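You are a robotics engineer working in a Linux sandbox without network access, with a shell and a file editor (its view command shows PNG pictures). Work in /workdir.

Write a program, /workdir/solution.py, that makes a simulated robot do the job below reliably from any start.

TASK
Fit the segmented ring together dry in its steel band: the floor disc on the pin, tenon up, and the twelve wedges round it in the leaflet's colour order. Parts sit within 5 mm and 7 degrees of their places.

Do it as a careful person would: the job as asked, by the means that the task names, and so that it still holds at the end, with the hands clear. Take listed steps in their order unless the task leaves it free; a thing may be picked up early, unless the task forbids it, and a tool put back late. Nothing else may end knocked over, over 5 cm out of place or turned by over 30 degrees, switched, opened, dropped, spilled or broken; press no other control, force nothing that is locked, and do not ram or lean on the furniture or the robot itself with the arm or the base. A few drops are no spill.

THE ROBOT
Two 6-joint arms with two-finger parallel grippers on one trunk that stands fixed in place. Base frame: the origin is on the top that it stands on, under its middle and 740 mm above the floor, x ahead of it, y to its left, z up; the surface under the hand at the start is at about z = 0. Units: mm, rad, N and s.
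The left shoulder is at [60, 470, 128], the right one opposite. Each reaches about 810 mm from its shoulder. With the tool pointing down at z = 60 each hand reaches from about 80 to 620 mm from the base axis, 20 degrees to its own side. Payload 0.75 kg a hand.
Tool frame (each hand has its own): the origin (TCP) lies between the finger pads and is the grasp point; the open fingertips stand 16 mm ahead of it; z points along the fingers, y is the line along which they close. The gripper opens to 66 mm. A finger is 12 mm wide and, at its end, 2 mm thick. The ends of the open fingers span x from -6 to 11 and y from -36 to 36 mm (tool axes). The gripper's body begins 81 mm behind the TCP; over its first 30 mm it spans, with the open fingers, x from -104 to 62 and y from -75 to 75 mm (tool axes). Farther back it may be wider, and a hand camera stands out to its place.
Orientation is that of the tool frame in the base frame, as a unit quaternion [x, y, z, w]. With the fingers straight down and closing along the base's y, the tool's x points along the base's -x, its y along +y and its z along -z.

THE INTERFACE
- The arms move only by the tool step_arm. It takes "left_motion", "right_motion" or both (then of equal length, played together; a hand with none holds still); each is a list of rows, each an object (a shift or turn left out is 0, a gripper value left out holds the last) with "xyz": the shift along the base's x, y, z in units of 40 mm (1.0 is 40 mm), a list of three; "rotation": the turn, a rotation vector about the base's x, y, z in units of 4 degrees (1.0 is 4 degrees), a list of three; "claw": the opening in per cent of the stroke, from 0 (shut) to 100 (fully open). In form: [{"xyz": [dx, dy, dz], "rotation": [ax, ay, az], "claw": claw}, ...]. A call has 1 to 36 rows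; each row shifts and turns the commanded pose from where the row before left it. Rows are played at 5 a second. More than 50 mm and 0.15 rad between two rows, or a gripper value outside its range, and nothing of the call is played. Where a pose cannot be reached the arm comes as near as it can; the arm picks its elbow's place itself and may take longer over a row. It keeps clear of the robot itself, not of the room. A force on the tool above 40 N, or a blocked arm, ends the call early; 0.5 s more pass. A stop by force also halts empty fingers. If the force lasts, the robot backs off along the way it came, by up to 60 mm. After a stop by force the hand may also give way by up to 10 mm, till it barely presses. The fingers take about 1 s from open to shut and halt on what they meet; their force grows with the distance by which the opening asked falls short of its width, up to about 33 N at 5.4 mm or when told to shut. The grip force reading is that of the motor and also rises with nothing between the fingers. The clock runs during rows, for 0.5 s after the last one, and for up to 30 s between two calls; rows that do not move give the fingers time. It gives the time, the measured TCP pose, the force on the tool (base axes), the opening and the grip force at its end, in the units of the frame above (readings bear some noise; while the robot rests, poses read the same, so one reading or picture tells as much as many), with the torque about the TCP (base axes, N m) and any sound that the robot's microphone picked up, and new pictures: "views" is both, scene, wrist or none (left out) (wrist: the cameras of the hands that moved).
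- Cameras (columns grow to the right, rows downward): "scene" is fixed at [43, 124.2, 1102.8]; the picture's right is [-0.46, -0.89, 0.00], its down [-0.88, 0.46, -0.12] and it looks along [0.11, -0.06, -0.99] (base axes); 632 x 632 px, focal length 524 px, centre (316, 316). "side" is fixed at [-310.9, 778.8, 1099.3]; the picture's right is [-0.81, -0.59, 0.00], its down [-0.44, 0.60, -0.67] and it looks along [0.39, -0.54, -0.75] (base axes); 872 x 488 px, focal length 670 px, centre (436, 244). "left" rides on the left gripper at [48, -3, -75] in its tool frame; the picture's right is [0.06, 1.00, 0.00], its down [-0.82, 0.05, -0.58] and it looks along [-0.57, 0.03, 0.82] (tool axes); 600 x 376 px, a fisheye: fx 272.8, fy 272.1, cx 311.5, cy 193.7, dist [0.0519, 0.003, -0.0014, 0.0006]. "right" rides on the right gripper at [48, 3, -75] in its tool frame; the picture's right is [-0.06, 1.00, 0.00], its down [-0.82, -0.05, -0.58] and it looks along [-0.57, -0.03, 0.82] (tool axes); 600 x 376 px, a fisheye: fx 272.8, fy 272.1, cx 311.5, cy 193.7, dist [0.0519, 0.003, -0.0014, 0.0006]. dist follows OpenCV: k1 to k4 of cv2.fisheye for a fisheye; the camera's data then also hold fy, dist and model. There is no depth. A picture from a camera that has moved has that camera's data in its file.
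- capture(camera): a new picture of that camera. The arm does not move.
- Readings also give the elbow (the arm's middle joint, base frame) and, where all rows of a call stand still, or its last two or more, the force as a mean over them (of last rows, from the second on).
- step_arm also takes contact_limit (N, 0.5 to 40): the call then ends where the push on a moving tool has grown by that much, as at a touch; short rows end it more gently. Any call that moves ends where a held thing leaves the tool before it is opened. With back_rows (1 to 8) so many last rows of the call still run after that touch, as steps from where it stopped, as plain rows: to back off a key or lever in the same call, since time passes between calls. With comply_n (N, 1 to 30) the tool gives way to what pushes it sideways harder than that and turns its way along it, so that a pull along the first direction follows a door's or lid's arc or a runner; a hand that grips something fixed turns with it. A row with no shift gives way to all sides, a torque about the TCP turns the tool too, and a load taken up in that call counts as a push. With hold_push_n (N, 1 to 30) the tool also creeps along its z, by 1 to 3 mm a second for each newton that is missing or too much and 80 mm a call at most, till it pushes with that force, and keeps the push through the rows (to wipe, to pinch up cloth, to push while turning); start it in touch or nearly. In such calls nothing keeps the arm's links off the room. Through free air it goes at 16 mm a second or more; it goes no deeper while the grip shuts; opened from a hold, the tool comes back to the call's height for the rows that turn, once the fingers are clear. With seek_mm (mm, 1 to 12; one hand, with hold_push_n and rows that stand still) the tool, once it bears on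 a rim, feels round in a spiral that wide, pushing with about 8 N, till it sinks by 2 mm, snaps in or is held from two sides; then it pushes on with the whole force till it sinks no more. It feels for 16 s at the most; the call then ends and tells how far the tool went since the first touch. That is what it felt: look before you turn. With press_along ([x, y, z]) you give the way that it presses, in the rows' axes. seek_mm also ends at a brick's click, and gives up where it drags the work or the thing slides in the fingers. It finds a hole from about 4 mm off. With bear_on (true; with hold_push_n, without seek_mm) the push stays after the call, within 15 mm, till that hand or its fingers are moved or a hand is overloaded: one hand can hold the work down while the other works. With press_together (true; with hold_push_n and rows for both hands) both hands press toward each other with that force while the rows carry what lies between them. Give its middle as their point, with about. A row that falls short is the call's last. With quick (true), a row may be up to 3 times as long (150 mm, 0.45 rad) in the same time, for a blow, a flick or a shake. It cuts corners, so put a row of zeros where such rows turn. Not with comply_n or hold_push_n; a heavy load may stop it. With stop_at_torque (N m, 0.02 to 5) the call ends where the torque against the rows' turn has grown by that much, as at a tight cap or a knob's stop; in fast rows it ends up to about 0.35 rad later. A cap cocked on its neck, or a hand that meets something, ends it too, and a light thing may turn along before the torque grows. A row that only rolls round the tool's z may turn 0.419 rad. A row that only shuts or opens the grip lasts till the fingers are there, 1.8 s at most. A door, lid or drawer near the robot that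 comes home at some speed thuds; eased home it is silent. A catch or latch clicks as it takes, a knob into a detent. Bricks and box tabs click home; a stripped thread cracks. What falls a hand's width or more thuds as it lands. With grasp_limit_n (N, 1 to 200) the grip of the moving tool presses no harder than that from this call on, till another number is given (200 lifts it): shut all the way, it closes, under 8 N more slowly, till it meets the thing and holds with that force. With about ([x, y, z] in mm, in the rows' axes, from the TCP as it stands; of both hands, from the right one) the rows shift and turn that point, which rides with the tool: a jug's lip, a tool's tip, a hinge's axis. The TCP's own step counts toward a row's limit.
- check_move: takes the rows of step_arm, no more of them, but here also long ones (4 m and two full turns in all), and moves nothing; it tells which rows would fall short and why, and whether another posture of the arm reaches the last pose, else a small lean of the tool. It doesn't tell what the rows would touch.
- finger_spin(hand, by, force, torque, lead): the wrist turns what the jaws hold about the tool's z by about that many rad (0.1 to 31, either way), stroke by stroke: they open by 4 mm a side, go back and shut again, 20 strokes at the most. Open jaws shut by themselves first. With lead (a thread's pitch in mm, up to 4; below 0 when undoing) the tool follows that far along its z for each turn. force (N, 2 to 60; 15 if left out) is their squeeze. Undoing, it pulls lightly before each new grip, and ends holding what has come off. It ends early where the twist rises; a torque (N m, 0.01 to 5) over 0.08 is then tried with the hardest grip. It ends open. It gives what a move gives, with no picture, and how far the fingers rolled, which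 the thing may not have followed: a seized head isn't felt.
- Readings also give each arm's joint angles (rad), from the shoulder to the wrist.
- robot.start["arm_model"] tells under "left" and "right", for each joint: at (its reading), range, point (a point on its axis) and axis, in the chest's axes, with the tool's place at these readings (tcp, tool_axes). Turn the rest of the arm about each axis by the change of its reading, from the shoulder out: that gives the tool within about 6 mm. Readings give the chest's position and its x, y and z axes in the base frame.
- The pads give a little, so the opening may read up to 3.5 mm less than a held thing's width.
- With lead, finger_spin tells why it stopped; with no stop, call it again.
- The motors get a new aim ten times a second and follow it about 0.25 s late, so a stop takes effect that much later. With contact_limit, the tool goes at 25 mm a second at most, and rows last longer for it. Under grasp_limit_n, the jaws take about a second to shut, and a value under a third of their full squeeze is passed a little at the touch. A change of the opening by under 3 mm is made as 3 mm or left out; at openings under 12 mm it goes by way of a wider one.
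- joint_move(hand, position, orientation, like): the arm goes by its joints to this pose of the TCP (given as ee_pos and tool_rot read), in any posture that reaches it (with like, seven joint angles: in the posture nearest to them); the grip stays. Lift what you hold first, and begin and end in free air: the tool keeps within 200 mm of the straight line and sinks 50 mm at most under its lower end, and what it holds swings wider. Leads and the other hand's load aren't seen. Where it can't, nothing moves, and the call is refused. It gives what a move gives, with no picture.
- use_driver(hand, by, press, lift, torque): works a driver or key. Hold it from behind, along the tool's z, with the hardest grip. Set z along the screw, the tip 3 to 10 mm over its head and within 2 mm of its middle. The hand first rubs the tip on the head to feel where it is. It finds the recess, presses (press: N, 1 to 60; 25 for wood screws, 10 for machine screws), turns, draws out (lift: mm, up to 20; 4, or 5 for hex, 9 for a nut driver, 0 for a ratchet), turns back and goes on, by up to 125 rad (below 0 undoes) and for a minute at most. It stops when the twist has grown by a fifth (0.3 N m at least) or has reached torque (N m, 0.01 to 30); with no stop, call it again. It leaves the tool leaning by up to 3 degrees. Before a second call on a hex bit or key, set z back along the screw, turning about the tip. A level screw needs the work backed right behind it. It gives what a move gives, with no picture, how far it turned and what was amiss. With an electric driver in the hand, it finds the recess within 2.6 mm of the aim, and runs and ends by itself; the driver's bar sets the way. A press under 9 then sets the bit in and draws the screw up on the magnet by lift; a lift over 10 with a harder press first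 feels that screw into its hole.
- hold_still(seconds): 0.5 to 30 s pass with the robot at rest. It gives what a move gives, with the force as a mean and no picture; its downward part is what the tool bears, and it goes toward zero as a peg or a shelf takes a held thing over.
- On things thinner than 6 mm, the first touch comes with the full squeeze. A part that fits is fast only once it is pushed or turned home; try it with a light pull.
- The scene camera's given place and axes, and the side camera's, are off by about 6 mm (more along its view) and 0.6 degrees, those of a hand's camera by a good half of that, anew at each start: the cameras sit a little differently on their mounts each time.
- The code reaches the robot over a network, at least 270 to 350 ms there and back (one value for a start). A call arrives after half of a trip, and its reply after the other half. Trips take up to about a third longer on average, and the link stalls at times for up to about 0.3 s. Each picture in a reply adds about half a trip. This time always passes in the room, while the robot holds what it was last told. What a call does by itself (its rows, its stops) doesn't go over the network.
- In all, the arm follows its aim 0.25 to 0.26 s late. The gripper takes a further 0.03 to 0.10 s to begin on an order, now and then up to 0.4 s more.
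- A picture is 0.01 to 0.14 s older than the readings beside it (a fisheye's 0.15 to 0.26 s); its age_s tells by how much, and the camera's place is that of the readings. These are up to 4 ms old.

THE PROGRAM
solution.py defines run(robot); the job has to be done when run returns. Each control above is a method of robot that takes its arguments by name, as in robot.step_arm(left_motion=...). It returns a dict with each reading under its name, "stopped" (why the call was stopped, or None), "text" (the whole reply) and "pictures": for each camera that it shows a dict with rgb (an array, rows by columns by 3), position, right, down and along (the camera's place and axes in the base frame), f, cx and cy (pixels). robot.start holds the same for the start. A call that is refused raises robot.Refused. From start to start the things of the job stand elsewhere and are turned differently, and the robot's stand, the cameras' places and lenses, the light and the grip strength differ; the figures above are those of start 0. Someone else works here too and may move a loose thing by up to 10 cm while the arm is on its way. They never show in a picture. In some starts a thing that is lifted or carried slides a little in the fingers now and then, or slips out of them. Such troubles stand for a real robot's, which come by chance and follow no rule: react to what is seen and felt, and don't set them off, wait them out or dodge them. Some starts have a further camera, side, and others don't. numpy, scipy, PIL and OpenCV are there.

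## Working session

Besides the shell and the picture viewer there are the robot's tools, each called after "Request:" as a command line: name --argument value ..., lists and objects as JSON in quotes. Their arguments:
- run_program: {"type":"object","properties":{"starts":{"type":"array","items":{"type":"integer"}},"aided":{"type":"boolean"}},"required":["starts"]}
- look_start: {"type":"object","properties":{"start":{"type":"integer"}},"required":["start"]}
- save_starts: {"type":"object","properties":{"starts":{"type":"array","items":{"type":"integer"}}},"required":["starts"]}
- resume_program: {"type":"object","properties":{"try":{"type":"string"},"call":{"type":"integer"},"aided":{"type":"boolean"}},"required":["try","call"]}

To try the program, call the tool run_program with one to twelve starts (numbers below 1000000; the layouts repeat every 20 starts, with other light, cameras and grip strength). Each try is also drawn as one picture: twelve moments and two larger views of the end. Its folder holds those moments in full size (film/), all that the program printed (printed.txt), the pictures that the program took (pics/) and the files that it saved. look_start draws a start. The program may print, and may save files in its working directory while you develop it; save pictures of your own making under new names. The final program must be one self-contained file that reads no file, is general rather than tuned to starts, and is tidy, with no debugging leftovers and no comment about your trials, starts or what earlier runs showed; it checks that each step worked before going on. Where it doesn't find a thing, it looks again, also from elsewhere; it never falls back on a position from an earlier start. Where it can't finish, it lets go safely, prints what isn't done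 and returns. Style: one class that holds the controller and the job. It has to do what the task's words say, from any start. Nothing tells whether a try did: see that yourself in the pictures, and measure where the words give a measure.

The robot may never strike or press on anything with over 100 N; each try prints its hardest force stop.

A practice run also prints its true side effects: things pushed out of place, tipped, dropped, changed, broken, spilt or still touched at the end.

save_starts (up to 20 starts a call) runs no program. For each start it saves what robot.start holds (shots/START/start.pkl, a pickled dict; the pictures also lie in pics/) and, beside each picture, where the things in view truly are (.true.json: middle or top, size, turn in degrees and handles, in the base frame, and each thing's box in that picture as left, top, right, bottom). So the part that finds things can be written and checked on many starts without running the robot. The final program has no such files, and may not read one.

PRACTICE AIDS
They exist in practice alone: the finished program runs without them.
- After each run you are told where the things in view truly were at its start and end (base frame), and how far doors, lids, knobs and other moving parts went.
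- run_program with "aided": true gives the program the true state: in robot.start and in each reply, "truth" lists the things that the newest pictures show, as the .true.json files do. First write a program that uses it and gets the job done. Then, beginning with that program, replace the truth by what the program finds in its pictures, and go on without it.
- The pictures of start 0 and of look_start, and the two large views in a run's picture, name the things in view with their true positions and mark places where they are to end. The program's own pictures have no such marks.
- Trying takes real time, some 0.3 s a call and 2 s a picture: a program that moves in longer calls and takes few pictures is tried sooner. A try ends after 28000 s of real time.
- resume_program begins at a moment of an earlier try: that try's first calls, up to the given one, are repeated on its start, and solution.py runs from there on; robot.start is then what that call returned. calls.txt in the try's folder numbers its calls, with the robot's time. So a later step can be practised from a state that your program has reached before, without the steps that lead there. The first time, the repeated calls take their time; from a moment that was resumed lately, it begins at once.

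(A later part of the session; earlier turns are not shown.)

View /workdir/tmp/m0.png

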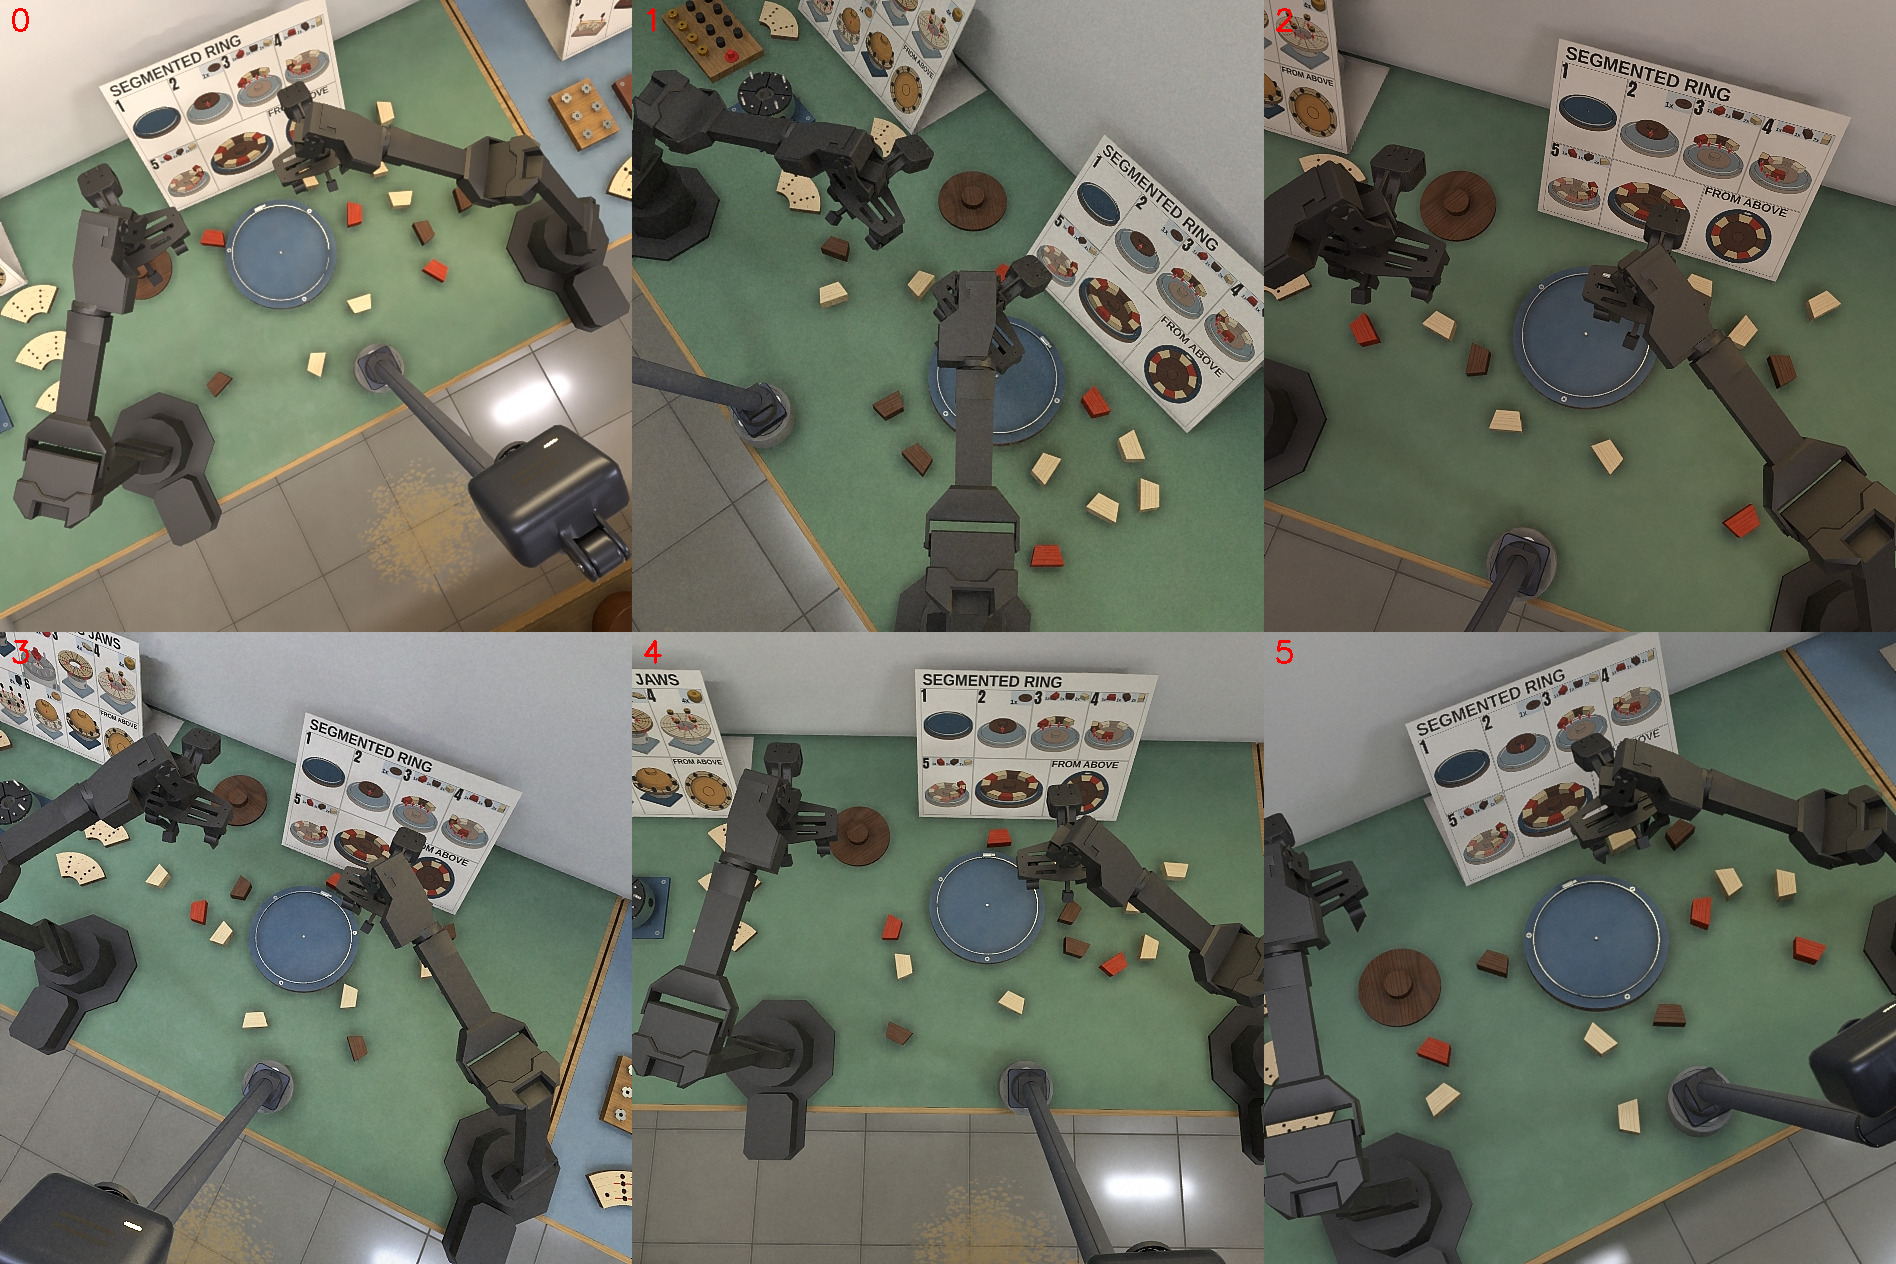

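View /workdir/tmp/m6.png

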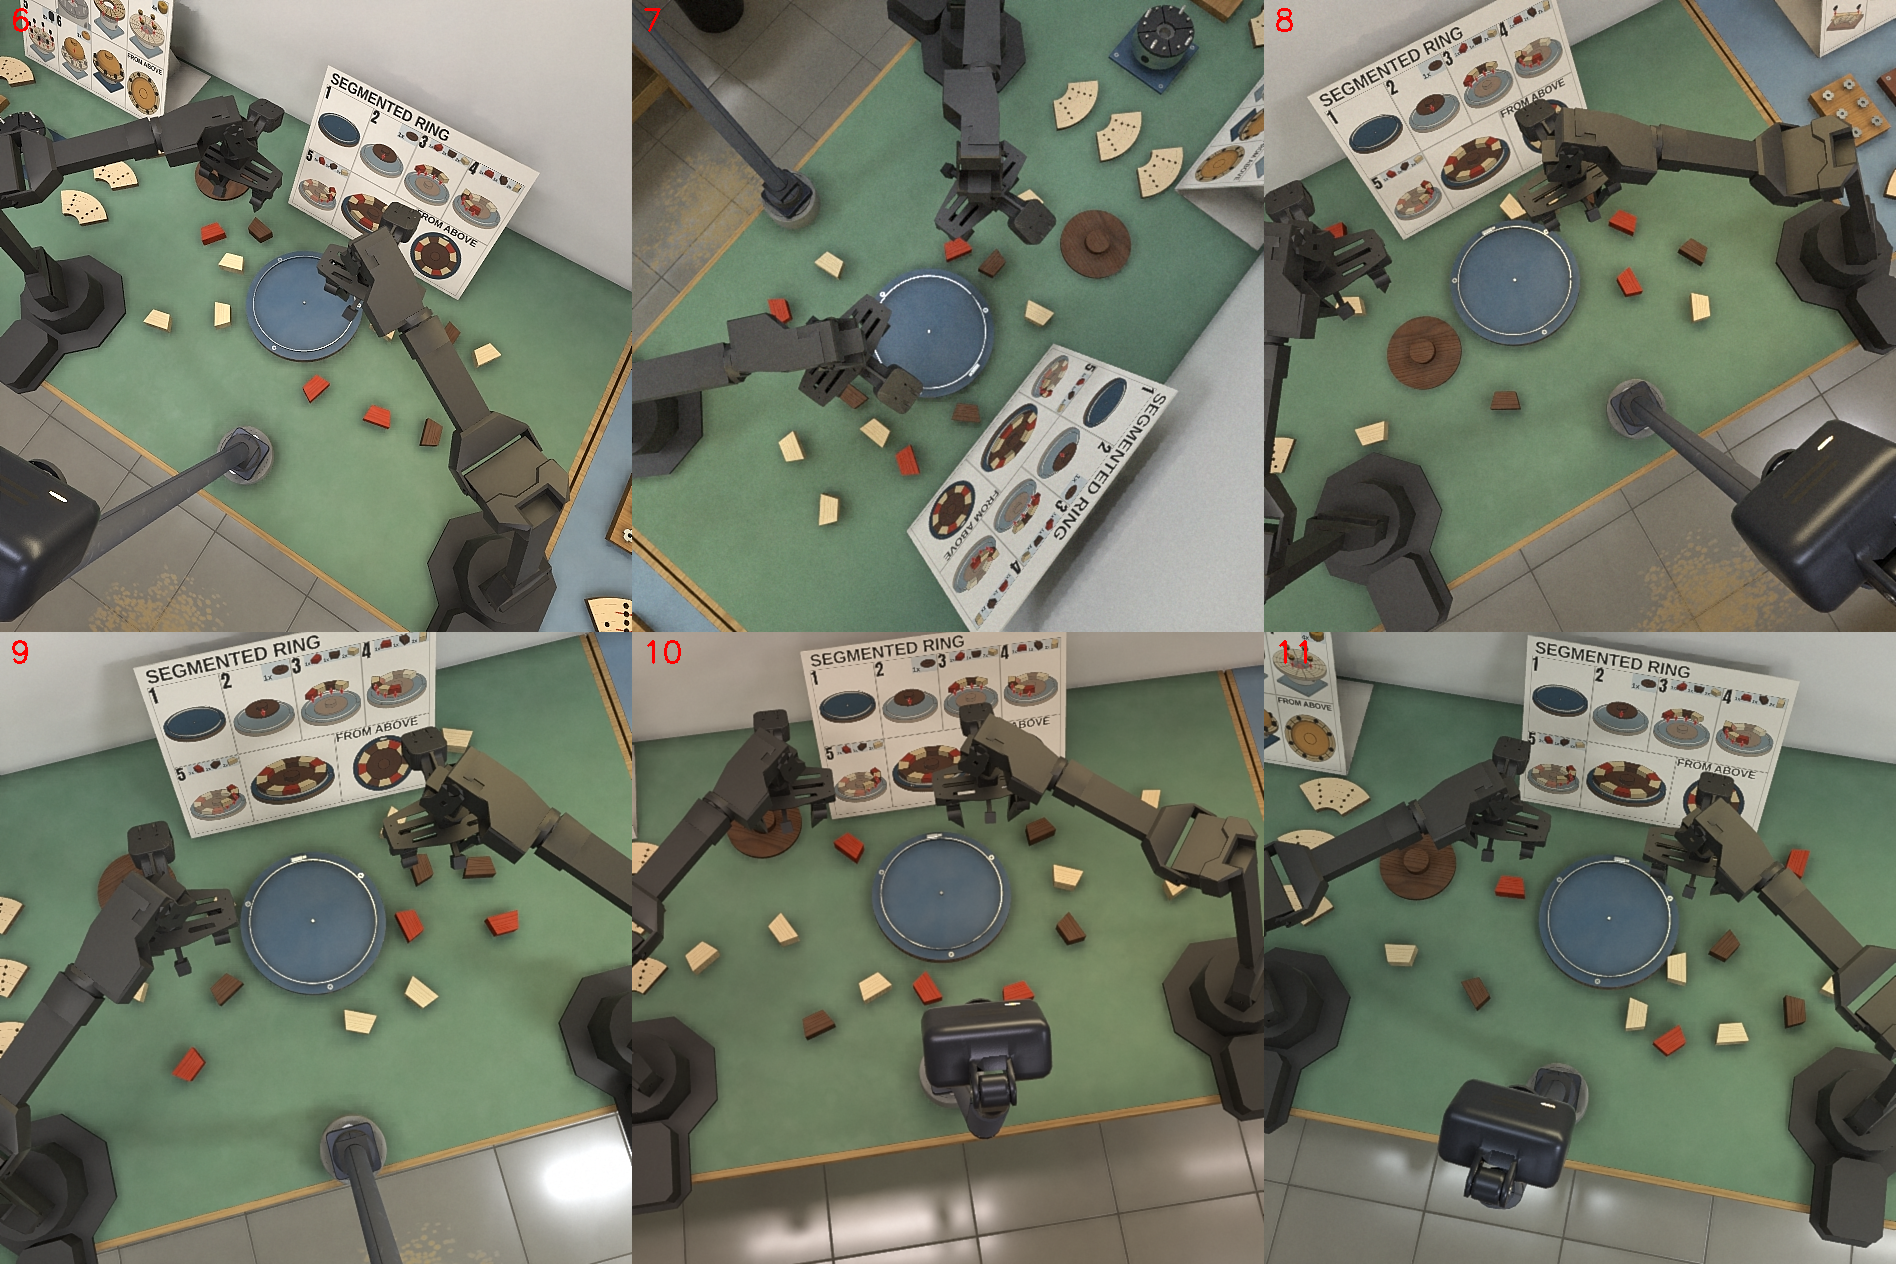

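View /workdir/tmp/m12.png

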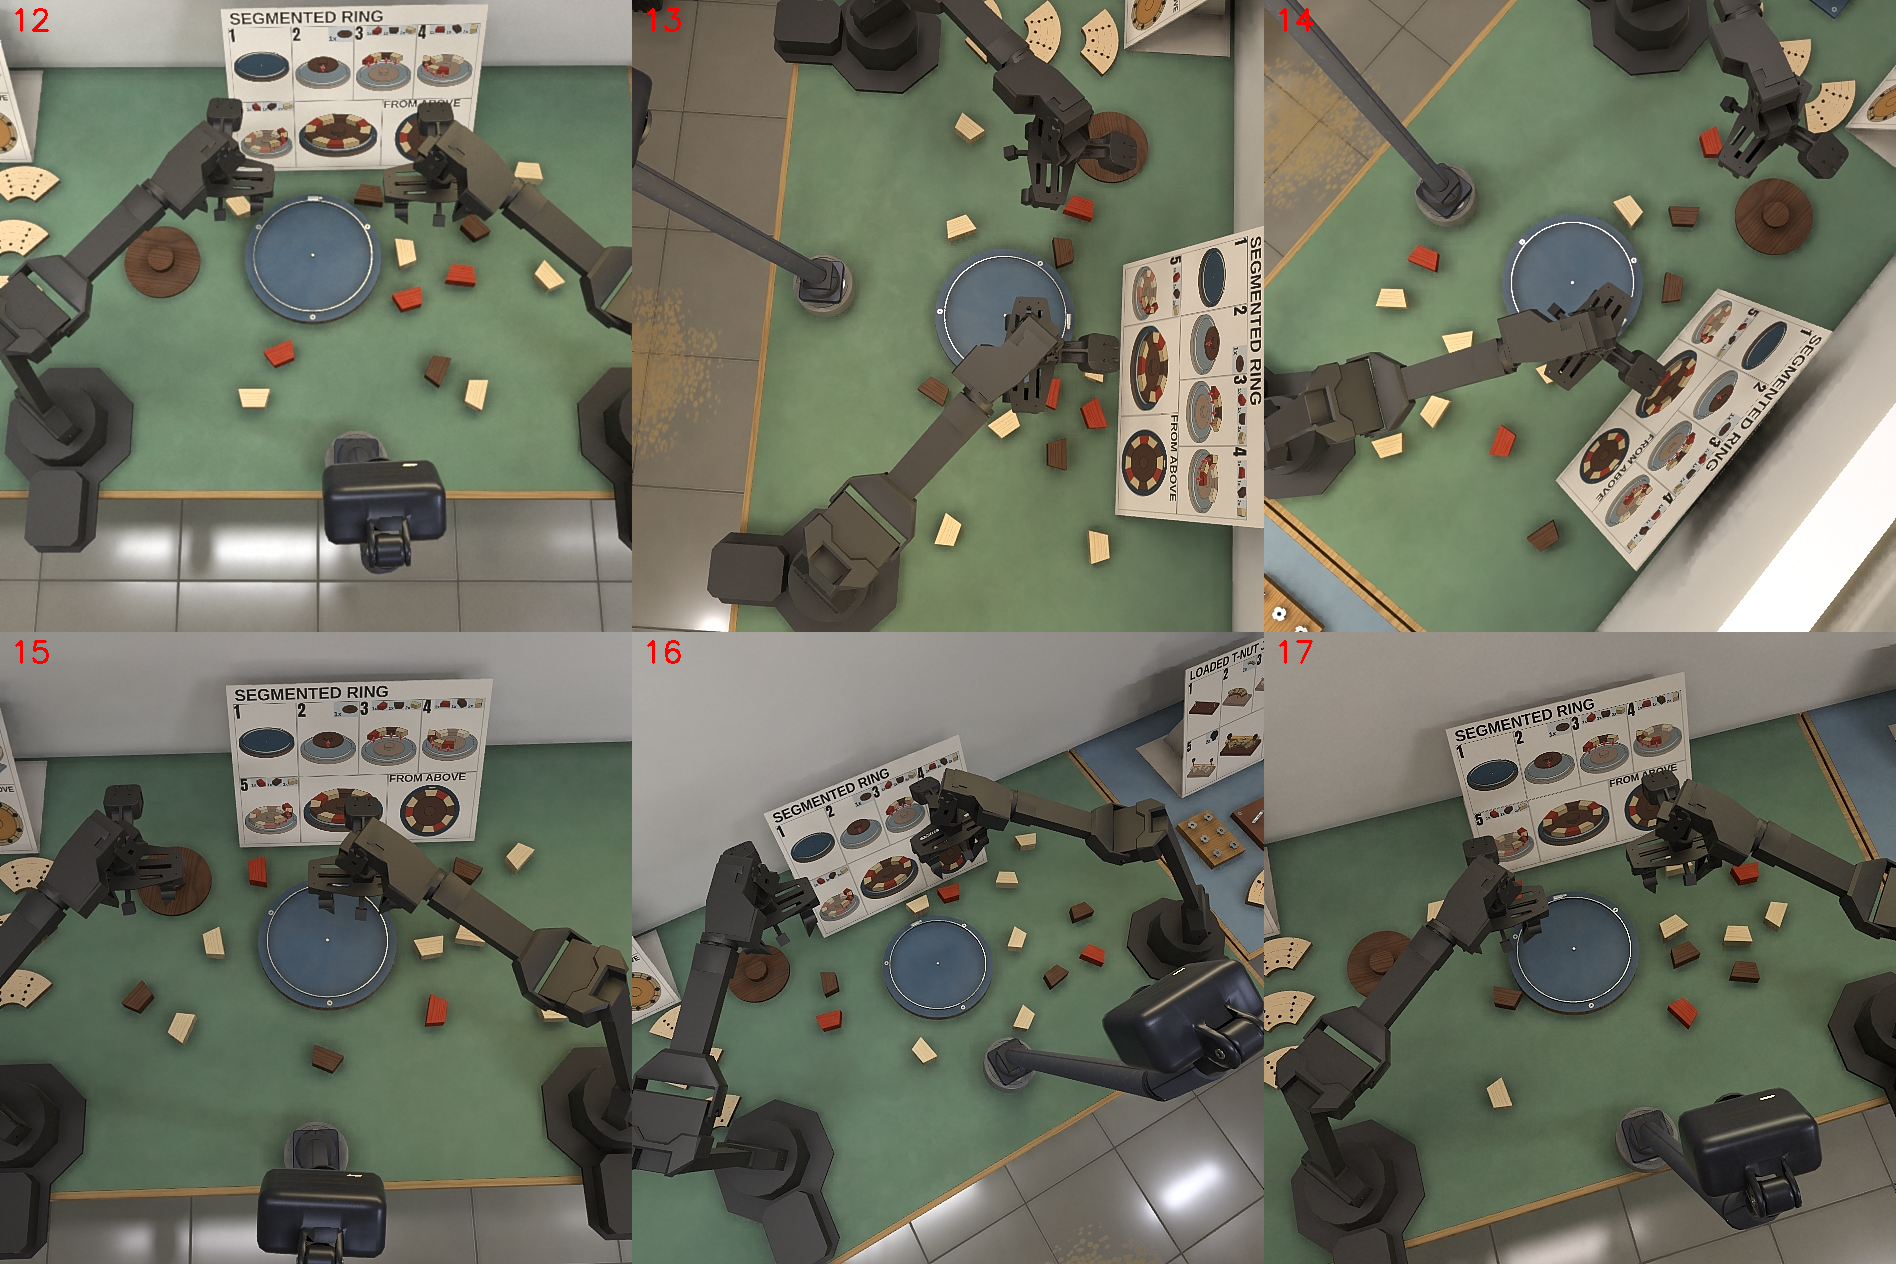

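```bash
cd /workdir; python3 -c "
import json,glob,numpy as np
for i in range(20):
    T={}
    for f in glob.glob(f'shots/{i}/pics/*.true.json'):
        for t in json.load(open(f))['things']:
            T[(t['name'],tuple(t['centre']))]=t
    W=[t for t in T.values() if 'wedge' in t['name']]
    print(i,len(W),[ (t['name'][:2],int(t['centre'][0]),int(t['centre'][1])) for t in W])
    print('    ',[(t['name'],t['centre'],t['yaw'],t['size']) for t in T.values() if 'wedge' not in t['name'] and 'plywood' not in t['name']], set((tuple(t['size']),t['tilt']) for t in W))
"
```

```text
0 12 [('ma', 389, -200), ('pa', 127, -208), ('wa', 213, -225), ('ma', 486, -274), ('pa', 314, -109), ('wa', 238, -335), ('ma', 431, -54), ('ma', 298, -212), ('wa', 122, 307), ('ma', 67, 109), ('ma', 135, -30), ('pa', 403, 183)]
     [('walnut floor disc', [416.0, 352.0, 12.0], -89.0, [132.0, 132.0, 24.0]), ('leaflet', [582.0, 22.0, 133.0], -93.0, [420.0, 193.0, 265.0])] {((52.0, 30.0, 24.0), 0)}
1 12 [('ma', 323, -351), ('pa', 235, -461), ('wa', 181, -112), ('ma', 458, -410), ('pa', 462, -317), ('wa', 167, -213), ('ma', 357, -458), ('ma', 427, -488), ('wa', 281, 198), ('ma', 359, 45), ('ma', 220, 124), ('pa', 487, -32)]
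     [('walnut floor disc', [549.0, 133.0, 12.0], 60.0, [132.0, 132.0, 24.0]), ('leaflet', [641.0, -235.0, 133.0], -87.0, [420.0, 193.0, 265.0])] {((52.0, 30.0, 24.0), 0)}
2 12 [('ma', 188, 93), ('pa', 157, -292), ('wa', 426, -145), ('ma', 494, -130), ('pa', 479, -56), ('wa', 401, -294), ('ma', 439, -219), ('ma', 526, -328), ('wa', 264, 170), ('ma', 301, 249), ('ma', 188, -72), ('pa', 252, 365)]
     [('walnut floor disc', [514.0, 305.0, 12.0], -30.0, [132.0, 132.0, 24.0]), ('leaflet', [643.0, -40.0, 133.0], -90.0, [420.0, 193.0, 265.0])] {((52.0, 30.0, 24.0), 0)}
3 12 [('ma', 106, 84), ('pa', 331, -264), ('wa', 442, -202), ('ma', 230, -72), ('pa', 455, 53), ('wa', 145, -129), ('ma', 418, -100), ('ma', 360, -196), ('wa', 351, 242), ('ma', 239, 230), ('ma', 297, 422), ('pa', 263, 303)]
     [('walnut floor disc', [550.0, 354.0, 12.0], -108.0, [132.0, 132.0, 24.0]), ('leaflet', [589.0, 5.0, 133.0], -89.0, [420.0, 193.0, 265.0])] {((52.0, 30.0, 24.0), 0)}
4 12 [('ma', 370, -233), ('pa', 239, -186), ('wa', 273, -108), ('ma', 448, -87), ('pa', 507, 45), ('wa', 346, -100), ('ma', 439, -320), ('ma', 273, -255), ('wa', 97, 244), ('ma', 232, 236), ('ma', 163, 20), ('pa', 308, 261)]
     [('walnut floor disc', [510.0, 340.0, 12.0], -53.0, [132.0, 132.0, 24.0]), ('leaflet', [651.0, 3.0, 133.0], -90.0, [420.0, 193.0, 265.0])] {((52.0, 30.0, 24.0), 0)}
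5 12 [('ma', 154, 93), ('pa', 277, -158), ('wa', 425, -198), ('ma', 258, -310), ('pa', 139, -281), ('wa', 143, -26), ('ma', 458, -103), ('ma', 304, -228), ('wa', 345, 185), ('ma', 178, 348), ('ma', 27, 107), ('pa', 251, 326)]
     [('walnut floor disc', [378.0, 338.0, 12.0], 167.0, [132.0, 132.0, 24.0]), ('leaflet', [593.0, -40.0, 133.0], -90.0, [420.0, 193.0, 265.0])] {((52.0, 30.0, 24.0), 0)}
6 12 [('ma', 306, 245), ('pa', 191, -169), ('wa', 216, -270), ('ma', 439, -32), ('pa', 174, -39), ('wa', 402, -209), ('ma', 406, -286), ('ma', 351, -92), ('wa', 398, 241), ('ma', 201, 195), ('ma', 125, 296), ('pa', 340, 323)]
     [('walnut floor disc', [479.0, 390.0, 12.0], -175.0, [132.0, 132.0, 24.0]), ('leaflet', [585.0, 18.0, 133.0], -91.0, [420.0, 193.0, 265.0])] {((52.0, 30.0, 24.0), 0)}
7 12 [('ma', 137, -46), ('pa', 122, -172), ('wa', 501, -100), ('ma', 399, -225), ('pa', 473, -232), ('wa', 324, -206), ('ma', 301, -341), ('ma', 420, -377), ('wa', 370, 142), ('ma', 351, 281), ('ma', 491, 119), ('pa', 298, 123)]
     [('walnut floor disc', [494.0, 297.0, 12.0], -22.0, [132.0, 132.0, 24.0]), ('leaflet', [643.0, -113.0, 133.0], -90.0, [420.0, 193.0, 265.0])] {((52.0, 30.0, 24.0), 0)}
8 12 [('ma', 99, -196), ('pa', 202, -107), ('wa', 195, -245), ('ma', 434, 8), ('pa', 309, -162), ('wa', 395, -129), ('ma', 408, -260), ('ma', 411, -60), ('wa', 126, 187), ('ma', 188, 412), ('ma', 415, 352), ('pa', 554, 322)]
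     [('walnut floor disc', [275.0, 274.0, 12.0], -110.0, [132.0, 132.0, 24.0]), ('leaflet', [588.0, 5.0, 133.0], -89.0, [420.0, 193.0, 265.0])] {((52.0, 30.0, 24.0), 0)}
9 12 [('ma', 182, -59), ('pa', 314, -182), ('wa', 379, -317), ('ma', 202, -164), ('pa', 277, -328), ('wa', 401, -225), ('ma', 485, -202), ('ma', 604, -345), ('wa', 289, 133), ('ma', 330, 277), ('ma', 417, 109), ('pa', 182, 214)]
     [('walnut floor disc', [485.0, 238.0, 12.0], 108.0, [132.0, 132.0, 24.0]), ('leaflet', [641.0, -81.0, 133.0], -92.0, [420.0, 193.0, 265.0])] {((52.0, 30.0, 24.0), 0)}
10 12 [('ma', 162, 104), ('pa', 144, 19), ('wa', 405, -216), ('ma', 308, -246), ('pa', 116, -125), ('wa', 213, -233), ('ma', 429, -419), ('ma', 270, -432), ('wa', 114, 201), ('ma', 281, 242), ('ma', 257, 378), ('pa', 421, 112)]
     [('walnut floor disc', [493.0, 258.0, 12.0], 63.0, [132.0, 132.0, 24.0]), ('leaflet', [584.0, -69.0, 133.0], -89.0, [420.0, 193.0, 265.0])] {((52.0, 30.0, 24.0), 0)}
11 12 [('ma', 243, -154), ('pa', 467, -329), ('wa', 206, -355), ('ma', 265, -418), ('pa', 121, -164), ('wa', 296, -230), ('ma', 448, -195), ('ma', 152, -257), ('wa', 146, 162), ('ma', 185, 301), ('ma', 154, -103), ('pa', 337, 144)]
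     [('walnut floor disc', [353.0, 314.0, 12.0], 90.0, [132.0, 132.0, 24.0]), ('leaflet', [597.0, -46.0, 133.0], -91.0, [420.0, 193.0, 265.0])] {((52.0, 30.0, 24.0), 0)}
12 12 [('ma', 116, -198), ('pa', 280, -94), ('wa', 157, -137), ('ma', 518, -313), ('pa', 324, -185), ('wa', 412, -211), ('ma', 365, -91), ('ma', 319, -332), ('wa', 475, -30), ('ma', 456, 201), ('ma', 108, 166), ('pa', 183, 123)]
     [('walnut floor disc', [353.0, 333.0, 12.0], -101.0, [132.0, 132.0, 24.0]), ('leaflet', [627.0, 2.0, 133.0], -89.0, [420.0, 193.0, 265.0])] {((52.0, 30.0, 24.0), 0)}
13 12 [('ma', 319, -212), ('pa', 463, -186), ('wa', 200, -163), ('ma', 479, -396), ('pa', 388, -154), ('wa', 405, -254), ('ma', 461, -106), ('ma', 238, -389), ('wa', 402, 89), ('ma', 221, 121), ('ma', 224, 302), ('pa', 427, 171)]
     [('walnut floor disc', [478.0, 290.0, 12.0], -79.0, [132.0, 132.0, 24.0]), ('leaflet', [603.0, -134.0, 133.0], -90.0, [420.0, 193.0, 265.0])] {((52.0, 30.0, 24.0), 0)}
14 12 [('ma', 42, -191), ('pa', 39, -104), ('wa', 393, 120), ('ma', 199, -379), ('pa', 339, -256), ('wa', 489, -329), ('ma', 217, -288), ('ma', 328, -114), ('wa', 331, 228), ('ma', 252, 178), ('ma', 176, -177), ('pa', 287, 357)]
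     [('walnut floor disc', [449.0, 328.0, 12.0], 86.0, [132.0, 132.0, 24.0]), ('leaflet', [545.0, -42.0, 133.0], -91.0, [420.0, 193.0, 265.0])] {((52.0, 30.0, 24.0), 0)}
15 12 [('ma', 341, -204), ('pa', 229, -207), ('wa', 153, -20), ('ma', 364, -275), ('pa', 493, -179), ('wa', 482, -278), ('ma', 508, -373), ('ma', 224, -399), ('wa', 267, 286), ('ma', 215, 216), ('ma', 360, 164), ('pa', 493, 88)]
     [('walnut floor disc', [485.0, 236.0, 12.0], 171.0, [132.0, 132.0, 24.0]), ('leaflet', [643.0, -90.0, 133.0], -90.0, [420.0, 193.0, 265.0])] {((52.0, 30.0, 24.0), 0)}
16 12 [('ma', 440, -317), ('pa', 119, -288), ('wa', 117, -186), ('ma', 66, -78), ('pa', 401, -88), ('wa', 220, -323), ('ma', 372, -221), ('ma', 227, -160), ('wa', 330, 240), ('ma', 105, 135), ('ma', 405, -11), ('pa', 253, 273)]
     [('walnut floor disc', [429.0, 365.0, 12.0], -88.0, [132.0, 132.0, 24.0]), ('leaflet', [536.0, -1.0, 133.0], -90.0, [420.0, 193.0, 265.0])] {((52.0, 30.0, 24.0), 0)}
17 12 [('ma', 323, -354), ('pa', 193, -133), ('wa', 296, -168), ('ma', 352, -164), ('pa', 418, -334), ('wa', 234, -261), ('ma', 474, -216), ('ma', 303, -273), ('wa', 304, 160), ('ma', 499, 243), ('ma', 139, 214), ('pa', 497, 96)]
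     [('walnut floor disc', [432.0, 357.0, 12.0], 90.0, [132.0, 132.0, 24.0]), ('leaflet', [646.0, -70.0, 133.0], -90.0, [420.0, 193.0, 265.0])] {((52.0, 30.0, 24.0), 0)}
18 12 [('ma', 170, -133), ('pa', 266, -192), ('wa', 205, -60), ('ma', 200, -265), ('pa', 352, -175), ('wa', 261, -125), ('ma', 419, -226), ('ma', 410, -113), ('wa', 158, 348), ('ma', 490, 195), ('ma', 439, -14), ('pa', 220, 239)]
     [('walnut floor disc', [364.0, 340.0, 12.0], 61.0, [132.0, 132.0, 24.0]), ('t-nut board', [288.0, -665.0, 9.0], -90.0, [96.0, 136.0, 18.0])] {((52.0, 30.0, 24.0), 0)}
19 12 [('ma', 507, -24), ('pa', 437, -114), ('wa', 594, -309), ('ma', 463, -190), ('pa', 307, -105), ('wa', 162, 16), ('ma', 351, -267), ('ma', 497, -319), ('wa', 150, 196), ('ma', 287, 264), ('ma', 177, 373), ('pa', 133, 116)]
     [('walnut floor disc', [456.0, 397.0, 12.0], 24.0, [132.0, 132.0, 24.0]), ('t-nut board', [338.0, -665.0, 9.0], -90.0, [96.0, 136.0, 18.0]), ('leaflet', [567.0, -900.0, 133.0], -90.0, [420.0, 193.0, 265.0])] {((52.0, 30.0, 24.0), 0)}
```

```bash
cd /workdir; python3 -c "
import pickle,numpy as np,cv2
def L(i,c): return pickle.load(open(f'shots/{i}/start.pkl','rb'))['pictures'][c]['rgb'][:,:,::-1].copy()
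cv2.imwrite('tmp/a.png',np.hstack([cv2.resize(L(i,'scene'),None,fx=1.4,fy=1.4) for i in (18,19)]))
a=L(2,'scene')[20:300,260:600]
cv2.imwrite('tmp/b.png',cv2.resize(a,None,fx=4,fy=4,interpolation=cv2.INTER_CUBIC))
ims=[L(i,'right') for i in (0,2,3,6,9,12)]
cv2.imwrite('tmp/c.png',np.vstack([np.hstack(ims[:3]),np.hstack(ims[3:])]))
"
```

```text
(no output)
```

View /workdir/tmp/a.png

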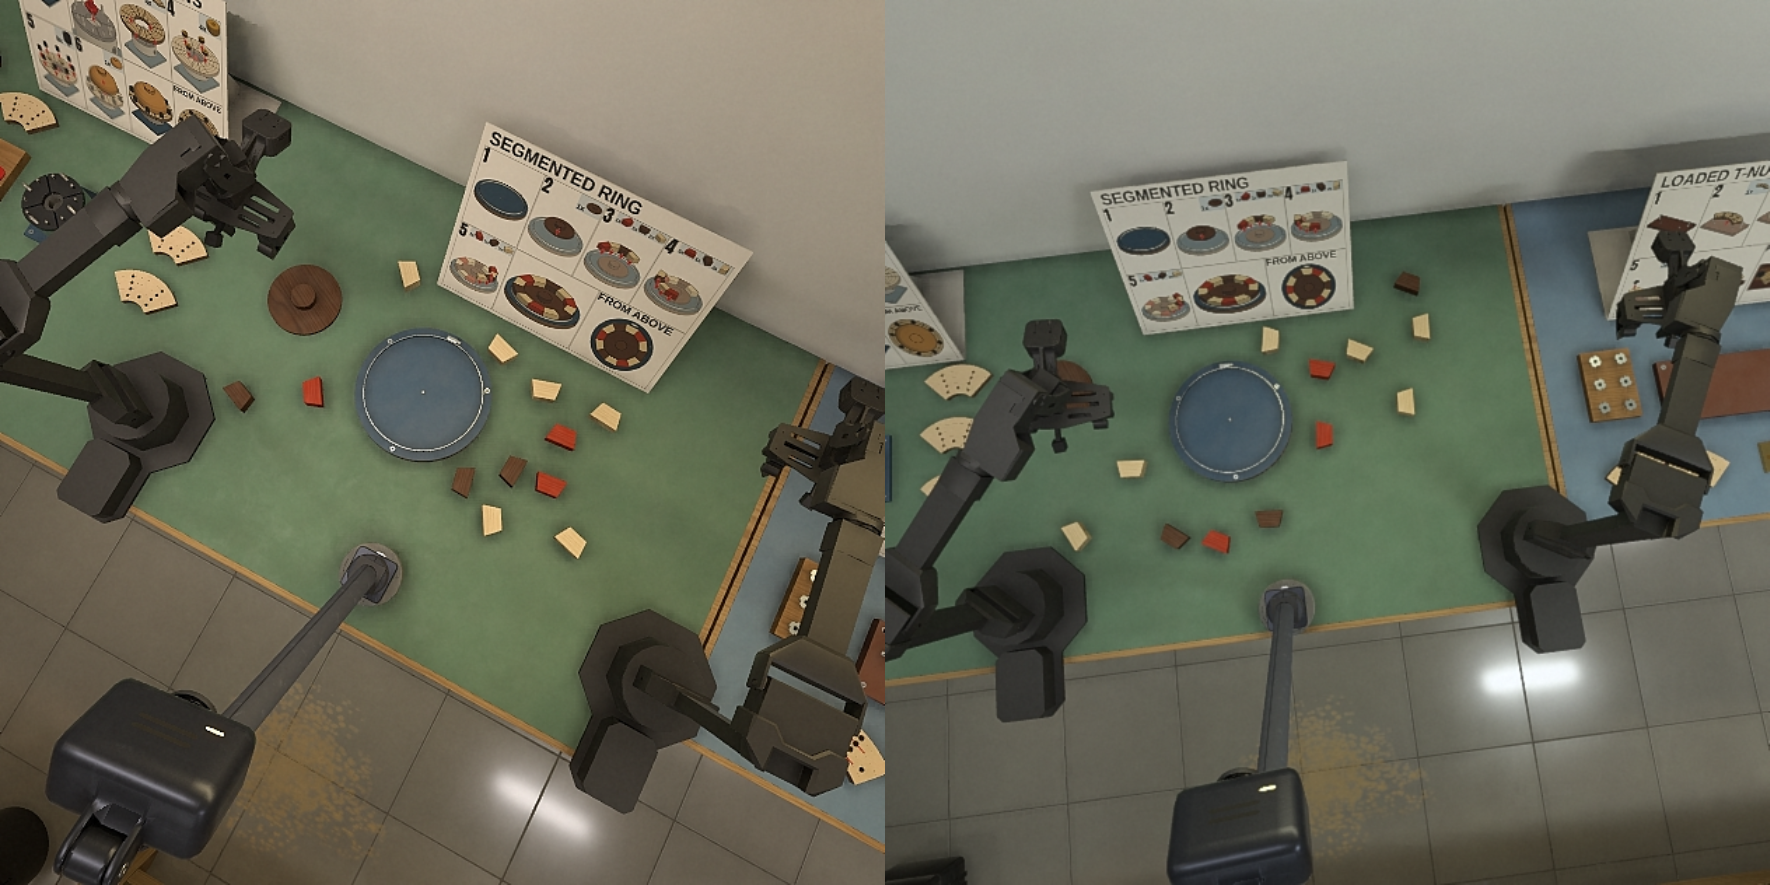

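View /workdir/tmp/b.png

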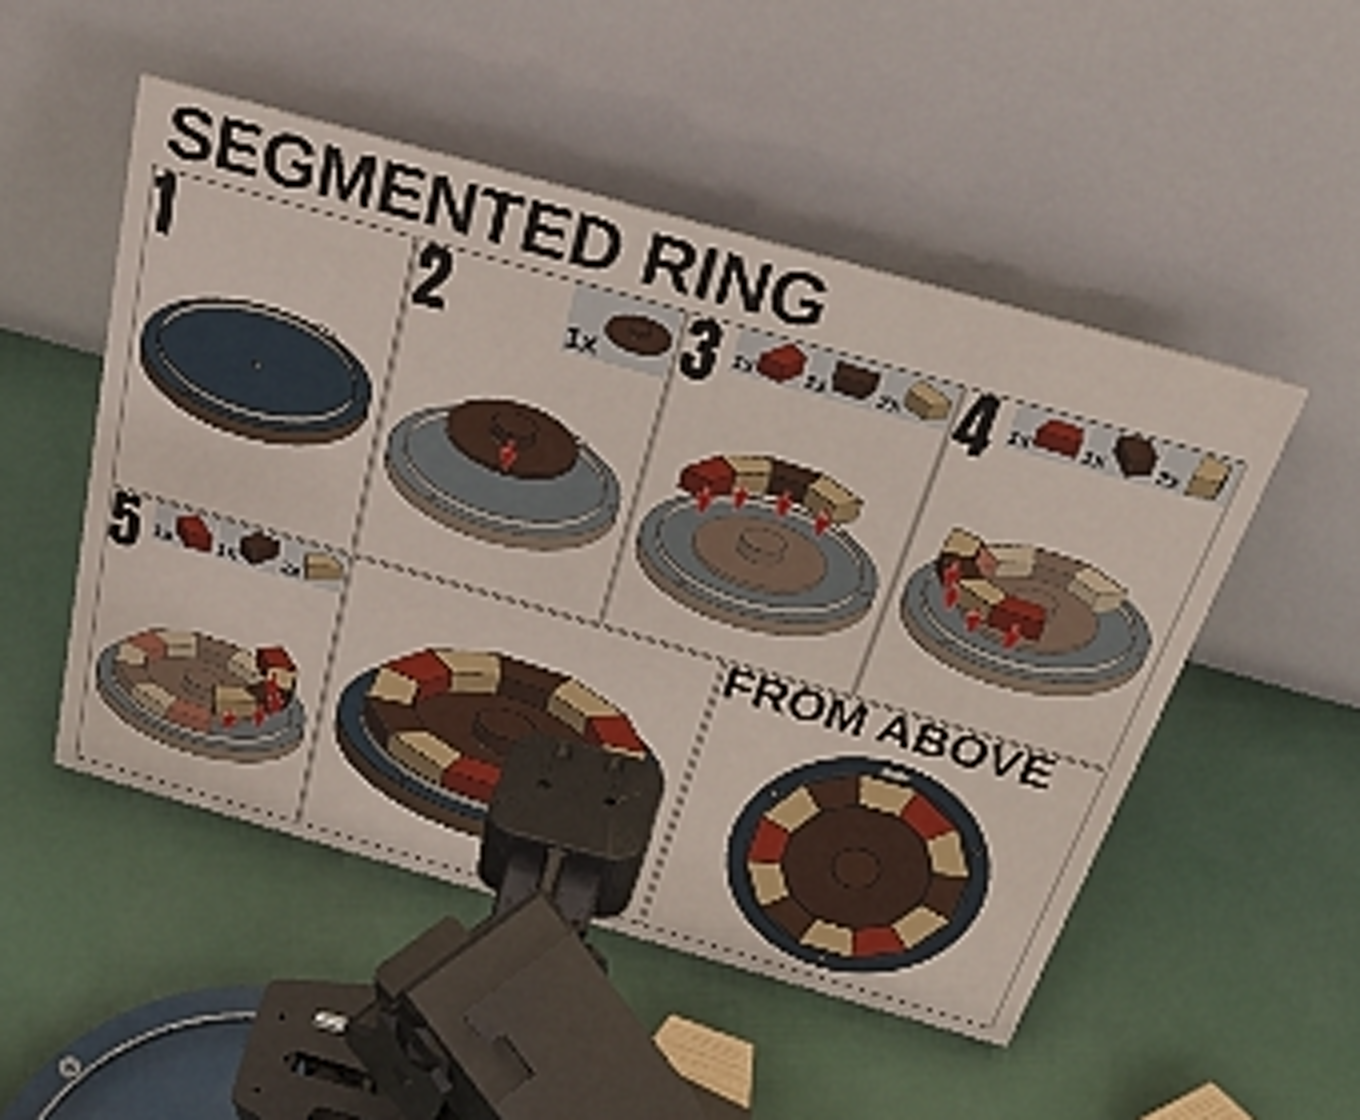

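View /workdir/tmp/c.png

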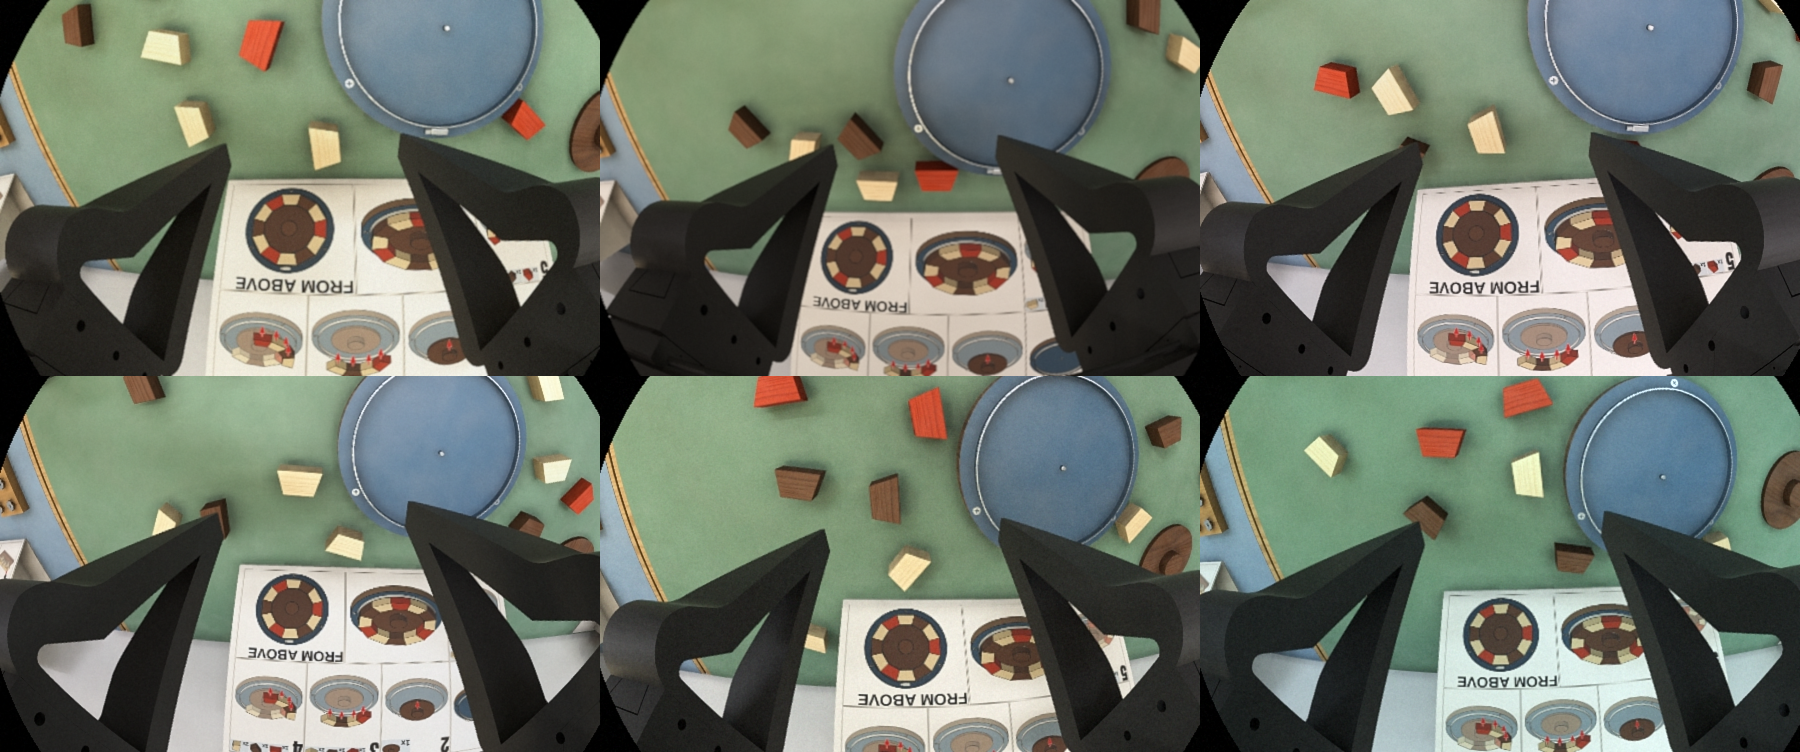

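View /workdir/runs/002_start1/pics/000_side.png

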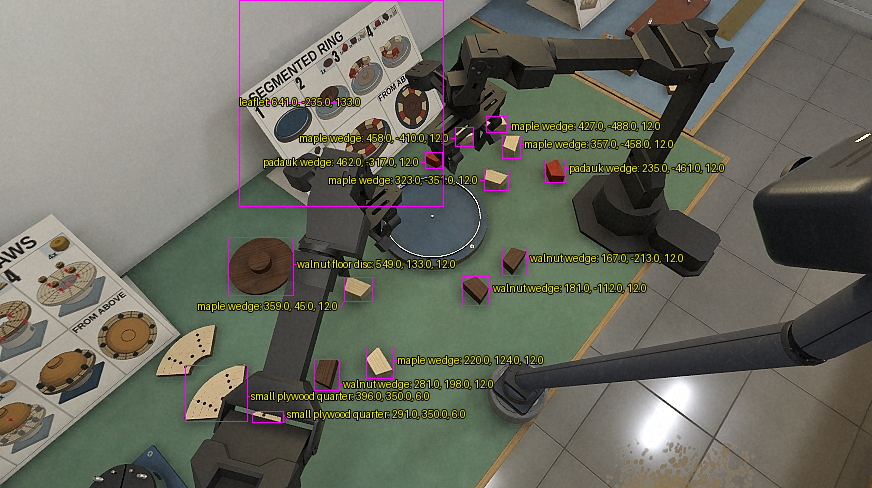

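```bash
cd /workdir; python3 -c "
import pickle,numpy as np
from scipy.spatial.transform import Rotation as R
np.set_printoptions(precision=3,suppress=True)
for i in range(20):
    s=pickle.load(open(f'shots/{i}/start.pkl','rb'))
    out=[]
    for h in ('left','right'):
        p=s['pictures'][h]; Rt=R.from_quat(s[h+'_tool_rot']).as_matrix()
        C=np.array([p['right'],p['down'],p['along']]).T
        out.append((Rt.T@(p['position']-np.array(s[h+'_ee_pos'])),R.from_matrix(Rt.T@C).as_rotvec(degrees=True),p['f'],p['cx'],p['cy']))
    print(i,*out)
"
cat > solution.py <<'E'
import numpy as np, json
def run(robot):
    print([k for k in robot.start])
    print(json.dumps(robot.start.get('truth'),default=str))
    print([m for m in dir(robot) if not m.startswith('_')])
    r=robot.step_arm(right_motion=[{'xyz':[0,0.5,-0.3]}]*4,left_motion=[{'xyz':[0,0.5,0]}]*4,views='both')
    print(r['text'])
    print({k:type(v) for k,v in r.items()})
    print(json.dumps(r.get('truth'),default=str))
    r=robot.hold_still(seconds=1)
    print(r['text'])
    r=robot.capture(camera='right')
    print(r['text']); print(r.keys())
    r=robot.check_move(right_motion=[{'xyz':[-2,0,-2]},{'rotation':[0,0,20]},{'rotation':[0,0,40]}])
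    print(r)
E
```

```text
0 (array([ 48.238,  -3.599, -74.352]), array([-28.134, -26.44 ,  83.528]), 272.8, 311.5, 193.7) (array([ 48.829,   2.842, -74.66 ]), array([-26.837, -28.571,  90.178]), 272.8, 311.5, 193.7)
1 (array([ 48.026,  -3.241, -74.564]), array([-28.003, -26.352,  83.672]), 272.8, 311.5, 193.7) (array([ 48.339,   2.592, -74.743]), array([-26.772, -28.597,  90.248]), 272.8, 311.5, 193.7)
2 (array([ 47.533,  -2.992, -74.354]), array([-28.197, -26.346,  83.469]), 272.8, 311.5, 193.7) (array([ 47.227,   3.05 , -73.88 ]), array([-26.879, -28.501,  90.125]), 272.8, 311.5, 193.7)
3 (array([ 48.149,  -3.051, -74.657]), array([-28.055, -26.428,  83.614]), 272.8, 311.5, 193.7) (array([ 48.584,   2.798, -74.451]), array([-26.804, -28.442,  90.238]), 272.8, 311.5, 193.7)
4 (array([ 47.888,  -3.048, -74.25 ]), array([-28.091, -26.379,  83.561]), 272.8, 311.5, 193.7) (array([ 48.336,   2.694, -74.671]), array([-26.923, -28.417,  90.168]), 272.8, 311.5, 193.7)
5 (array([ 47.589,  -3.245, -74.341]), array([-28.067, -26.431,  83.673]), 272.8, 311.5, 193.7) (array([ 47.435,   2.393, -74.476]), array([-26.92 , -28.483,  90.309]), 272.8, 311.5, 193.7)
6 (array([ 47.937,  -2.642, -74.654]), array([-28.116, -26.443,  83.691]), 272.8, 311.5, 193.7) (array([ 47.726,   3.436, -74.68 ]), array([-26.876, -28.534,  90.313]), 272.8, 311.5, 193.7)
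7 (array([ 48.475,  -3.294, -74.458]), array([-27.981, -26.345,  83.502]), 272.8, 311.5, 193.7) (array([ 48.287,   2.793, -74.754]), array([-26.786, -28.453,  90.122]), 272.8, 311.5, 193.7)
8 (array([ 48.288,  -2.791, -74.75 ]), array([-28.078, -26.468,  83.636]), 272.8, 311.5, 193.7) (array([ 48.484,   3.095, -74.672]), array([-26.819, -28.557,  90.265]), 272.8, 311.5, 193.7)
9 (array([ 48.176,  -2.993, -74.356]), array([-28.071, -26.409,  83.658]), 272.8, 311.5, 193.7) (array([ 48.655,   2.805, -74.657]), array([-26.936, -28.524,  90.183]), 272.8, 311.5, 193.7)
10 (array([ 48.428,  -3.041, -74.552]), array([-28.046, -26.294,  83.526]), 272.8, 311.5, 193.7) (array([ 48.485,   2.896, -74.553]), array([-26.766, -28.404,  90.117]), 272.8, 311.5, 193.7)
11 (array([ 49.012,  -3.103, -73.654]), array([-28.135, -26.381,  83.486]), 272.8, 311.5, 193.7) (array([ 47.38 ,   2.883, -74.762]), array([-26.791, -28.508,  90.218]), 272.8, 311.5, 193.7)
12 (array([ 47.679,  -3.196, -74.176]), array([-28.078, -26.491,  83.67 ]), 272.8, 311.5, 193.7) (array([ 47.482,   2.337, -74.561]), array([-26.823, -28.495,  90.378]), 272.8, 311.5, 193.7)
13 (array([ 47.883,  -3.144, -74.453]), array([-27.955, -26.346,  83.725]), 272.8, 311.5, 193.7) (array([ 49.326,   2.452, -73.937]), array([-26.696, -28.607,  90.251]), 272.8, 311.5, 193.7)
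14 (array([ 47.888,  -3.398, -74.36 ]), array([-28.032, -26.412,  83.546]), 272.8, 311.5, 193.7) (array([ 48.194,   2.047, -74.752]), array([-26.854, -28.389,  90.209]), 272.8, 311.5, 193.7)
15 (array([ 47.341,  -3.197, -74.545]), array([-27.984, -26.34 ,  83.667]), 272.8, 311.5, 193.7) (array([ 47.034,   2.542, -74.375]), array([-26.767, -28.527,  90.253]), 272.8, 311.5, 193.7)
16 (array([ 47.789,  -2.249, -74.258]), array([-28.097, -26.516,  83.486]), 272.8, 311.5, 193.7) (array([ 47.282,   3.442, -74.578]), array([-26.787, -28.543,  90.149]), 272.8, 311.5, 193.7)
17 (array([ 48.478,  -2.894, -74.453]), array([-27.972, -26.27 ,  83.742]), 272.8, 311.5, 193.7) (array([ 48.484,   3.046, -74.548]), array([-26.699, -28.46 ,  90.313]), 272.8, 311.5, 193.7)
18 (array([ 47.592,  -3.345, -74.743]), array([-27.969, -26.48 ,  83.568]), 272.8, 311.5, 193.7) (array([ 47.796,   2.145, -74.728]), array([-26.79 , -28.582,  90.198]), 272.8, 311.5, 193.7)
19 (array([ 47.931,  -3.594, -74.355]), array([-28.13 , -26.349,  83.603]), 272.8, 311.5, 193.7) (array([ 47.564,   1.867, -74.673]), array([-26.941, -28.497,  90.217]), 272.8, 311.5, 193.7)
```

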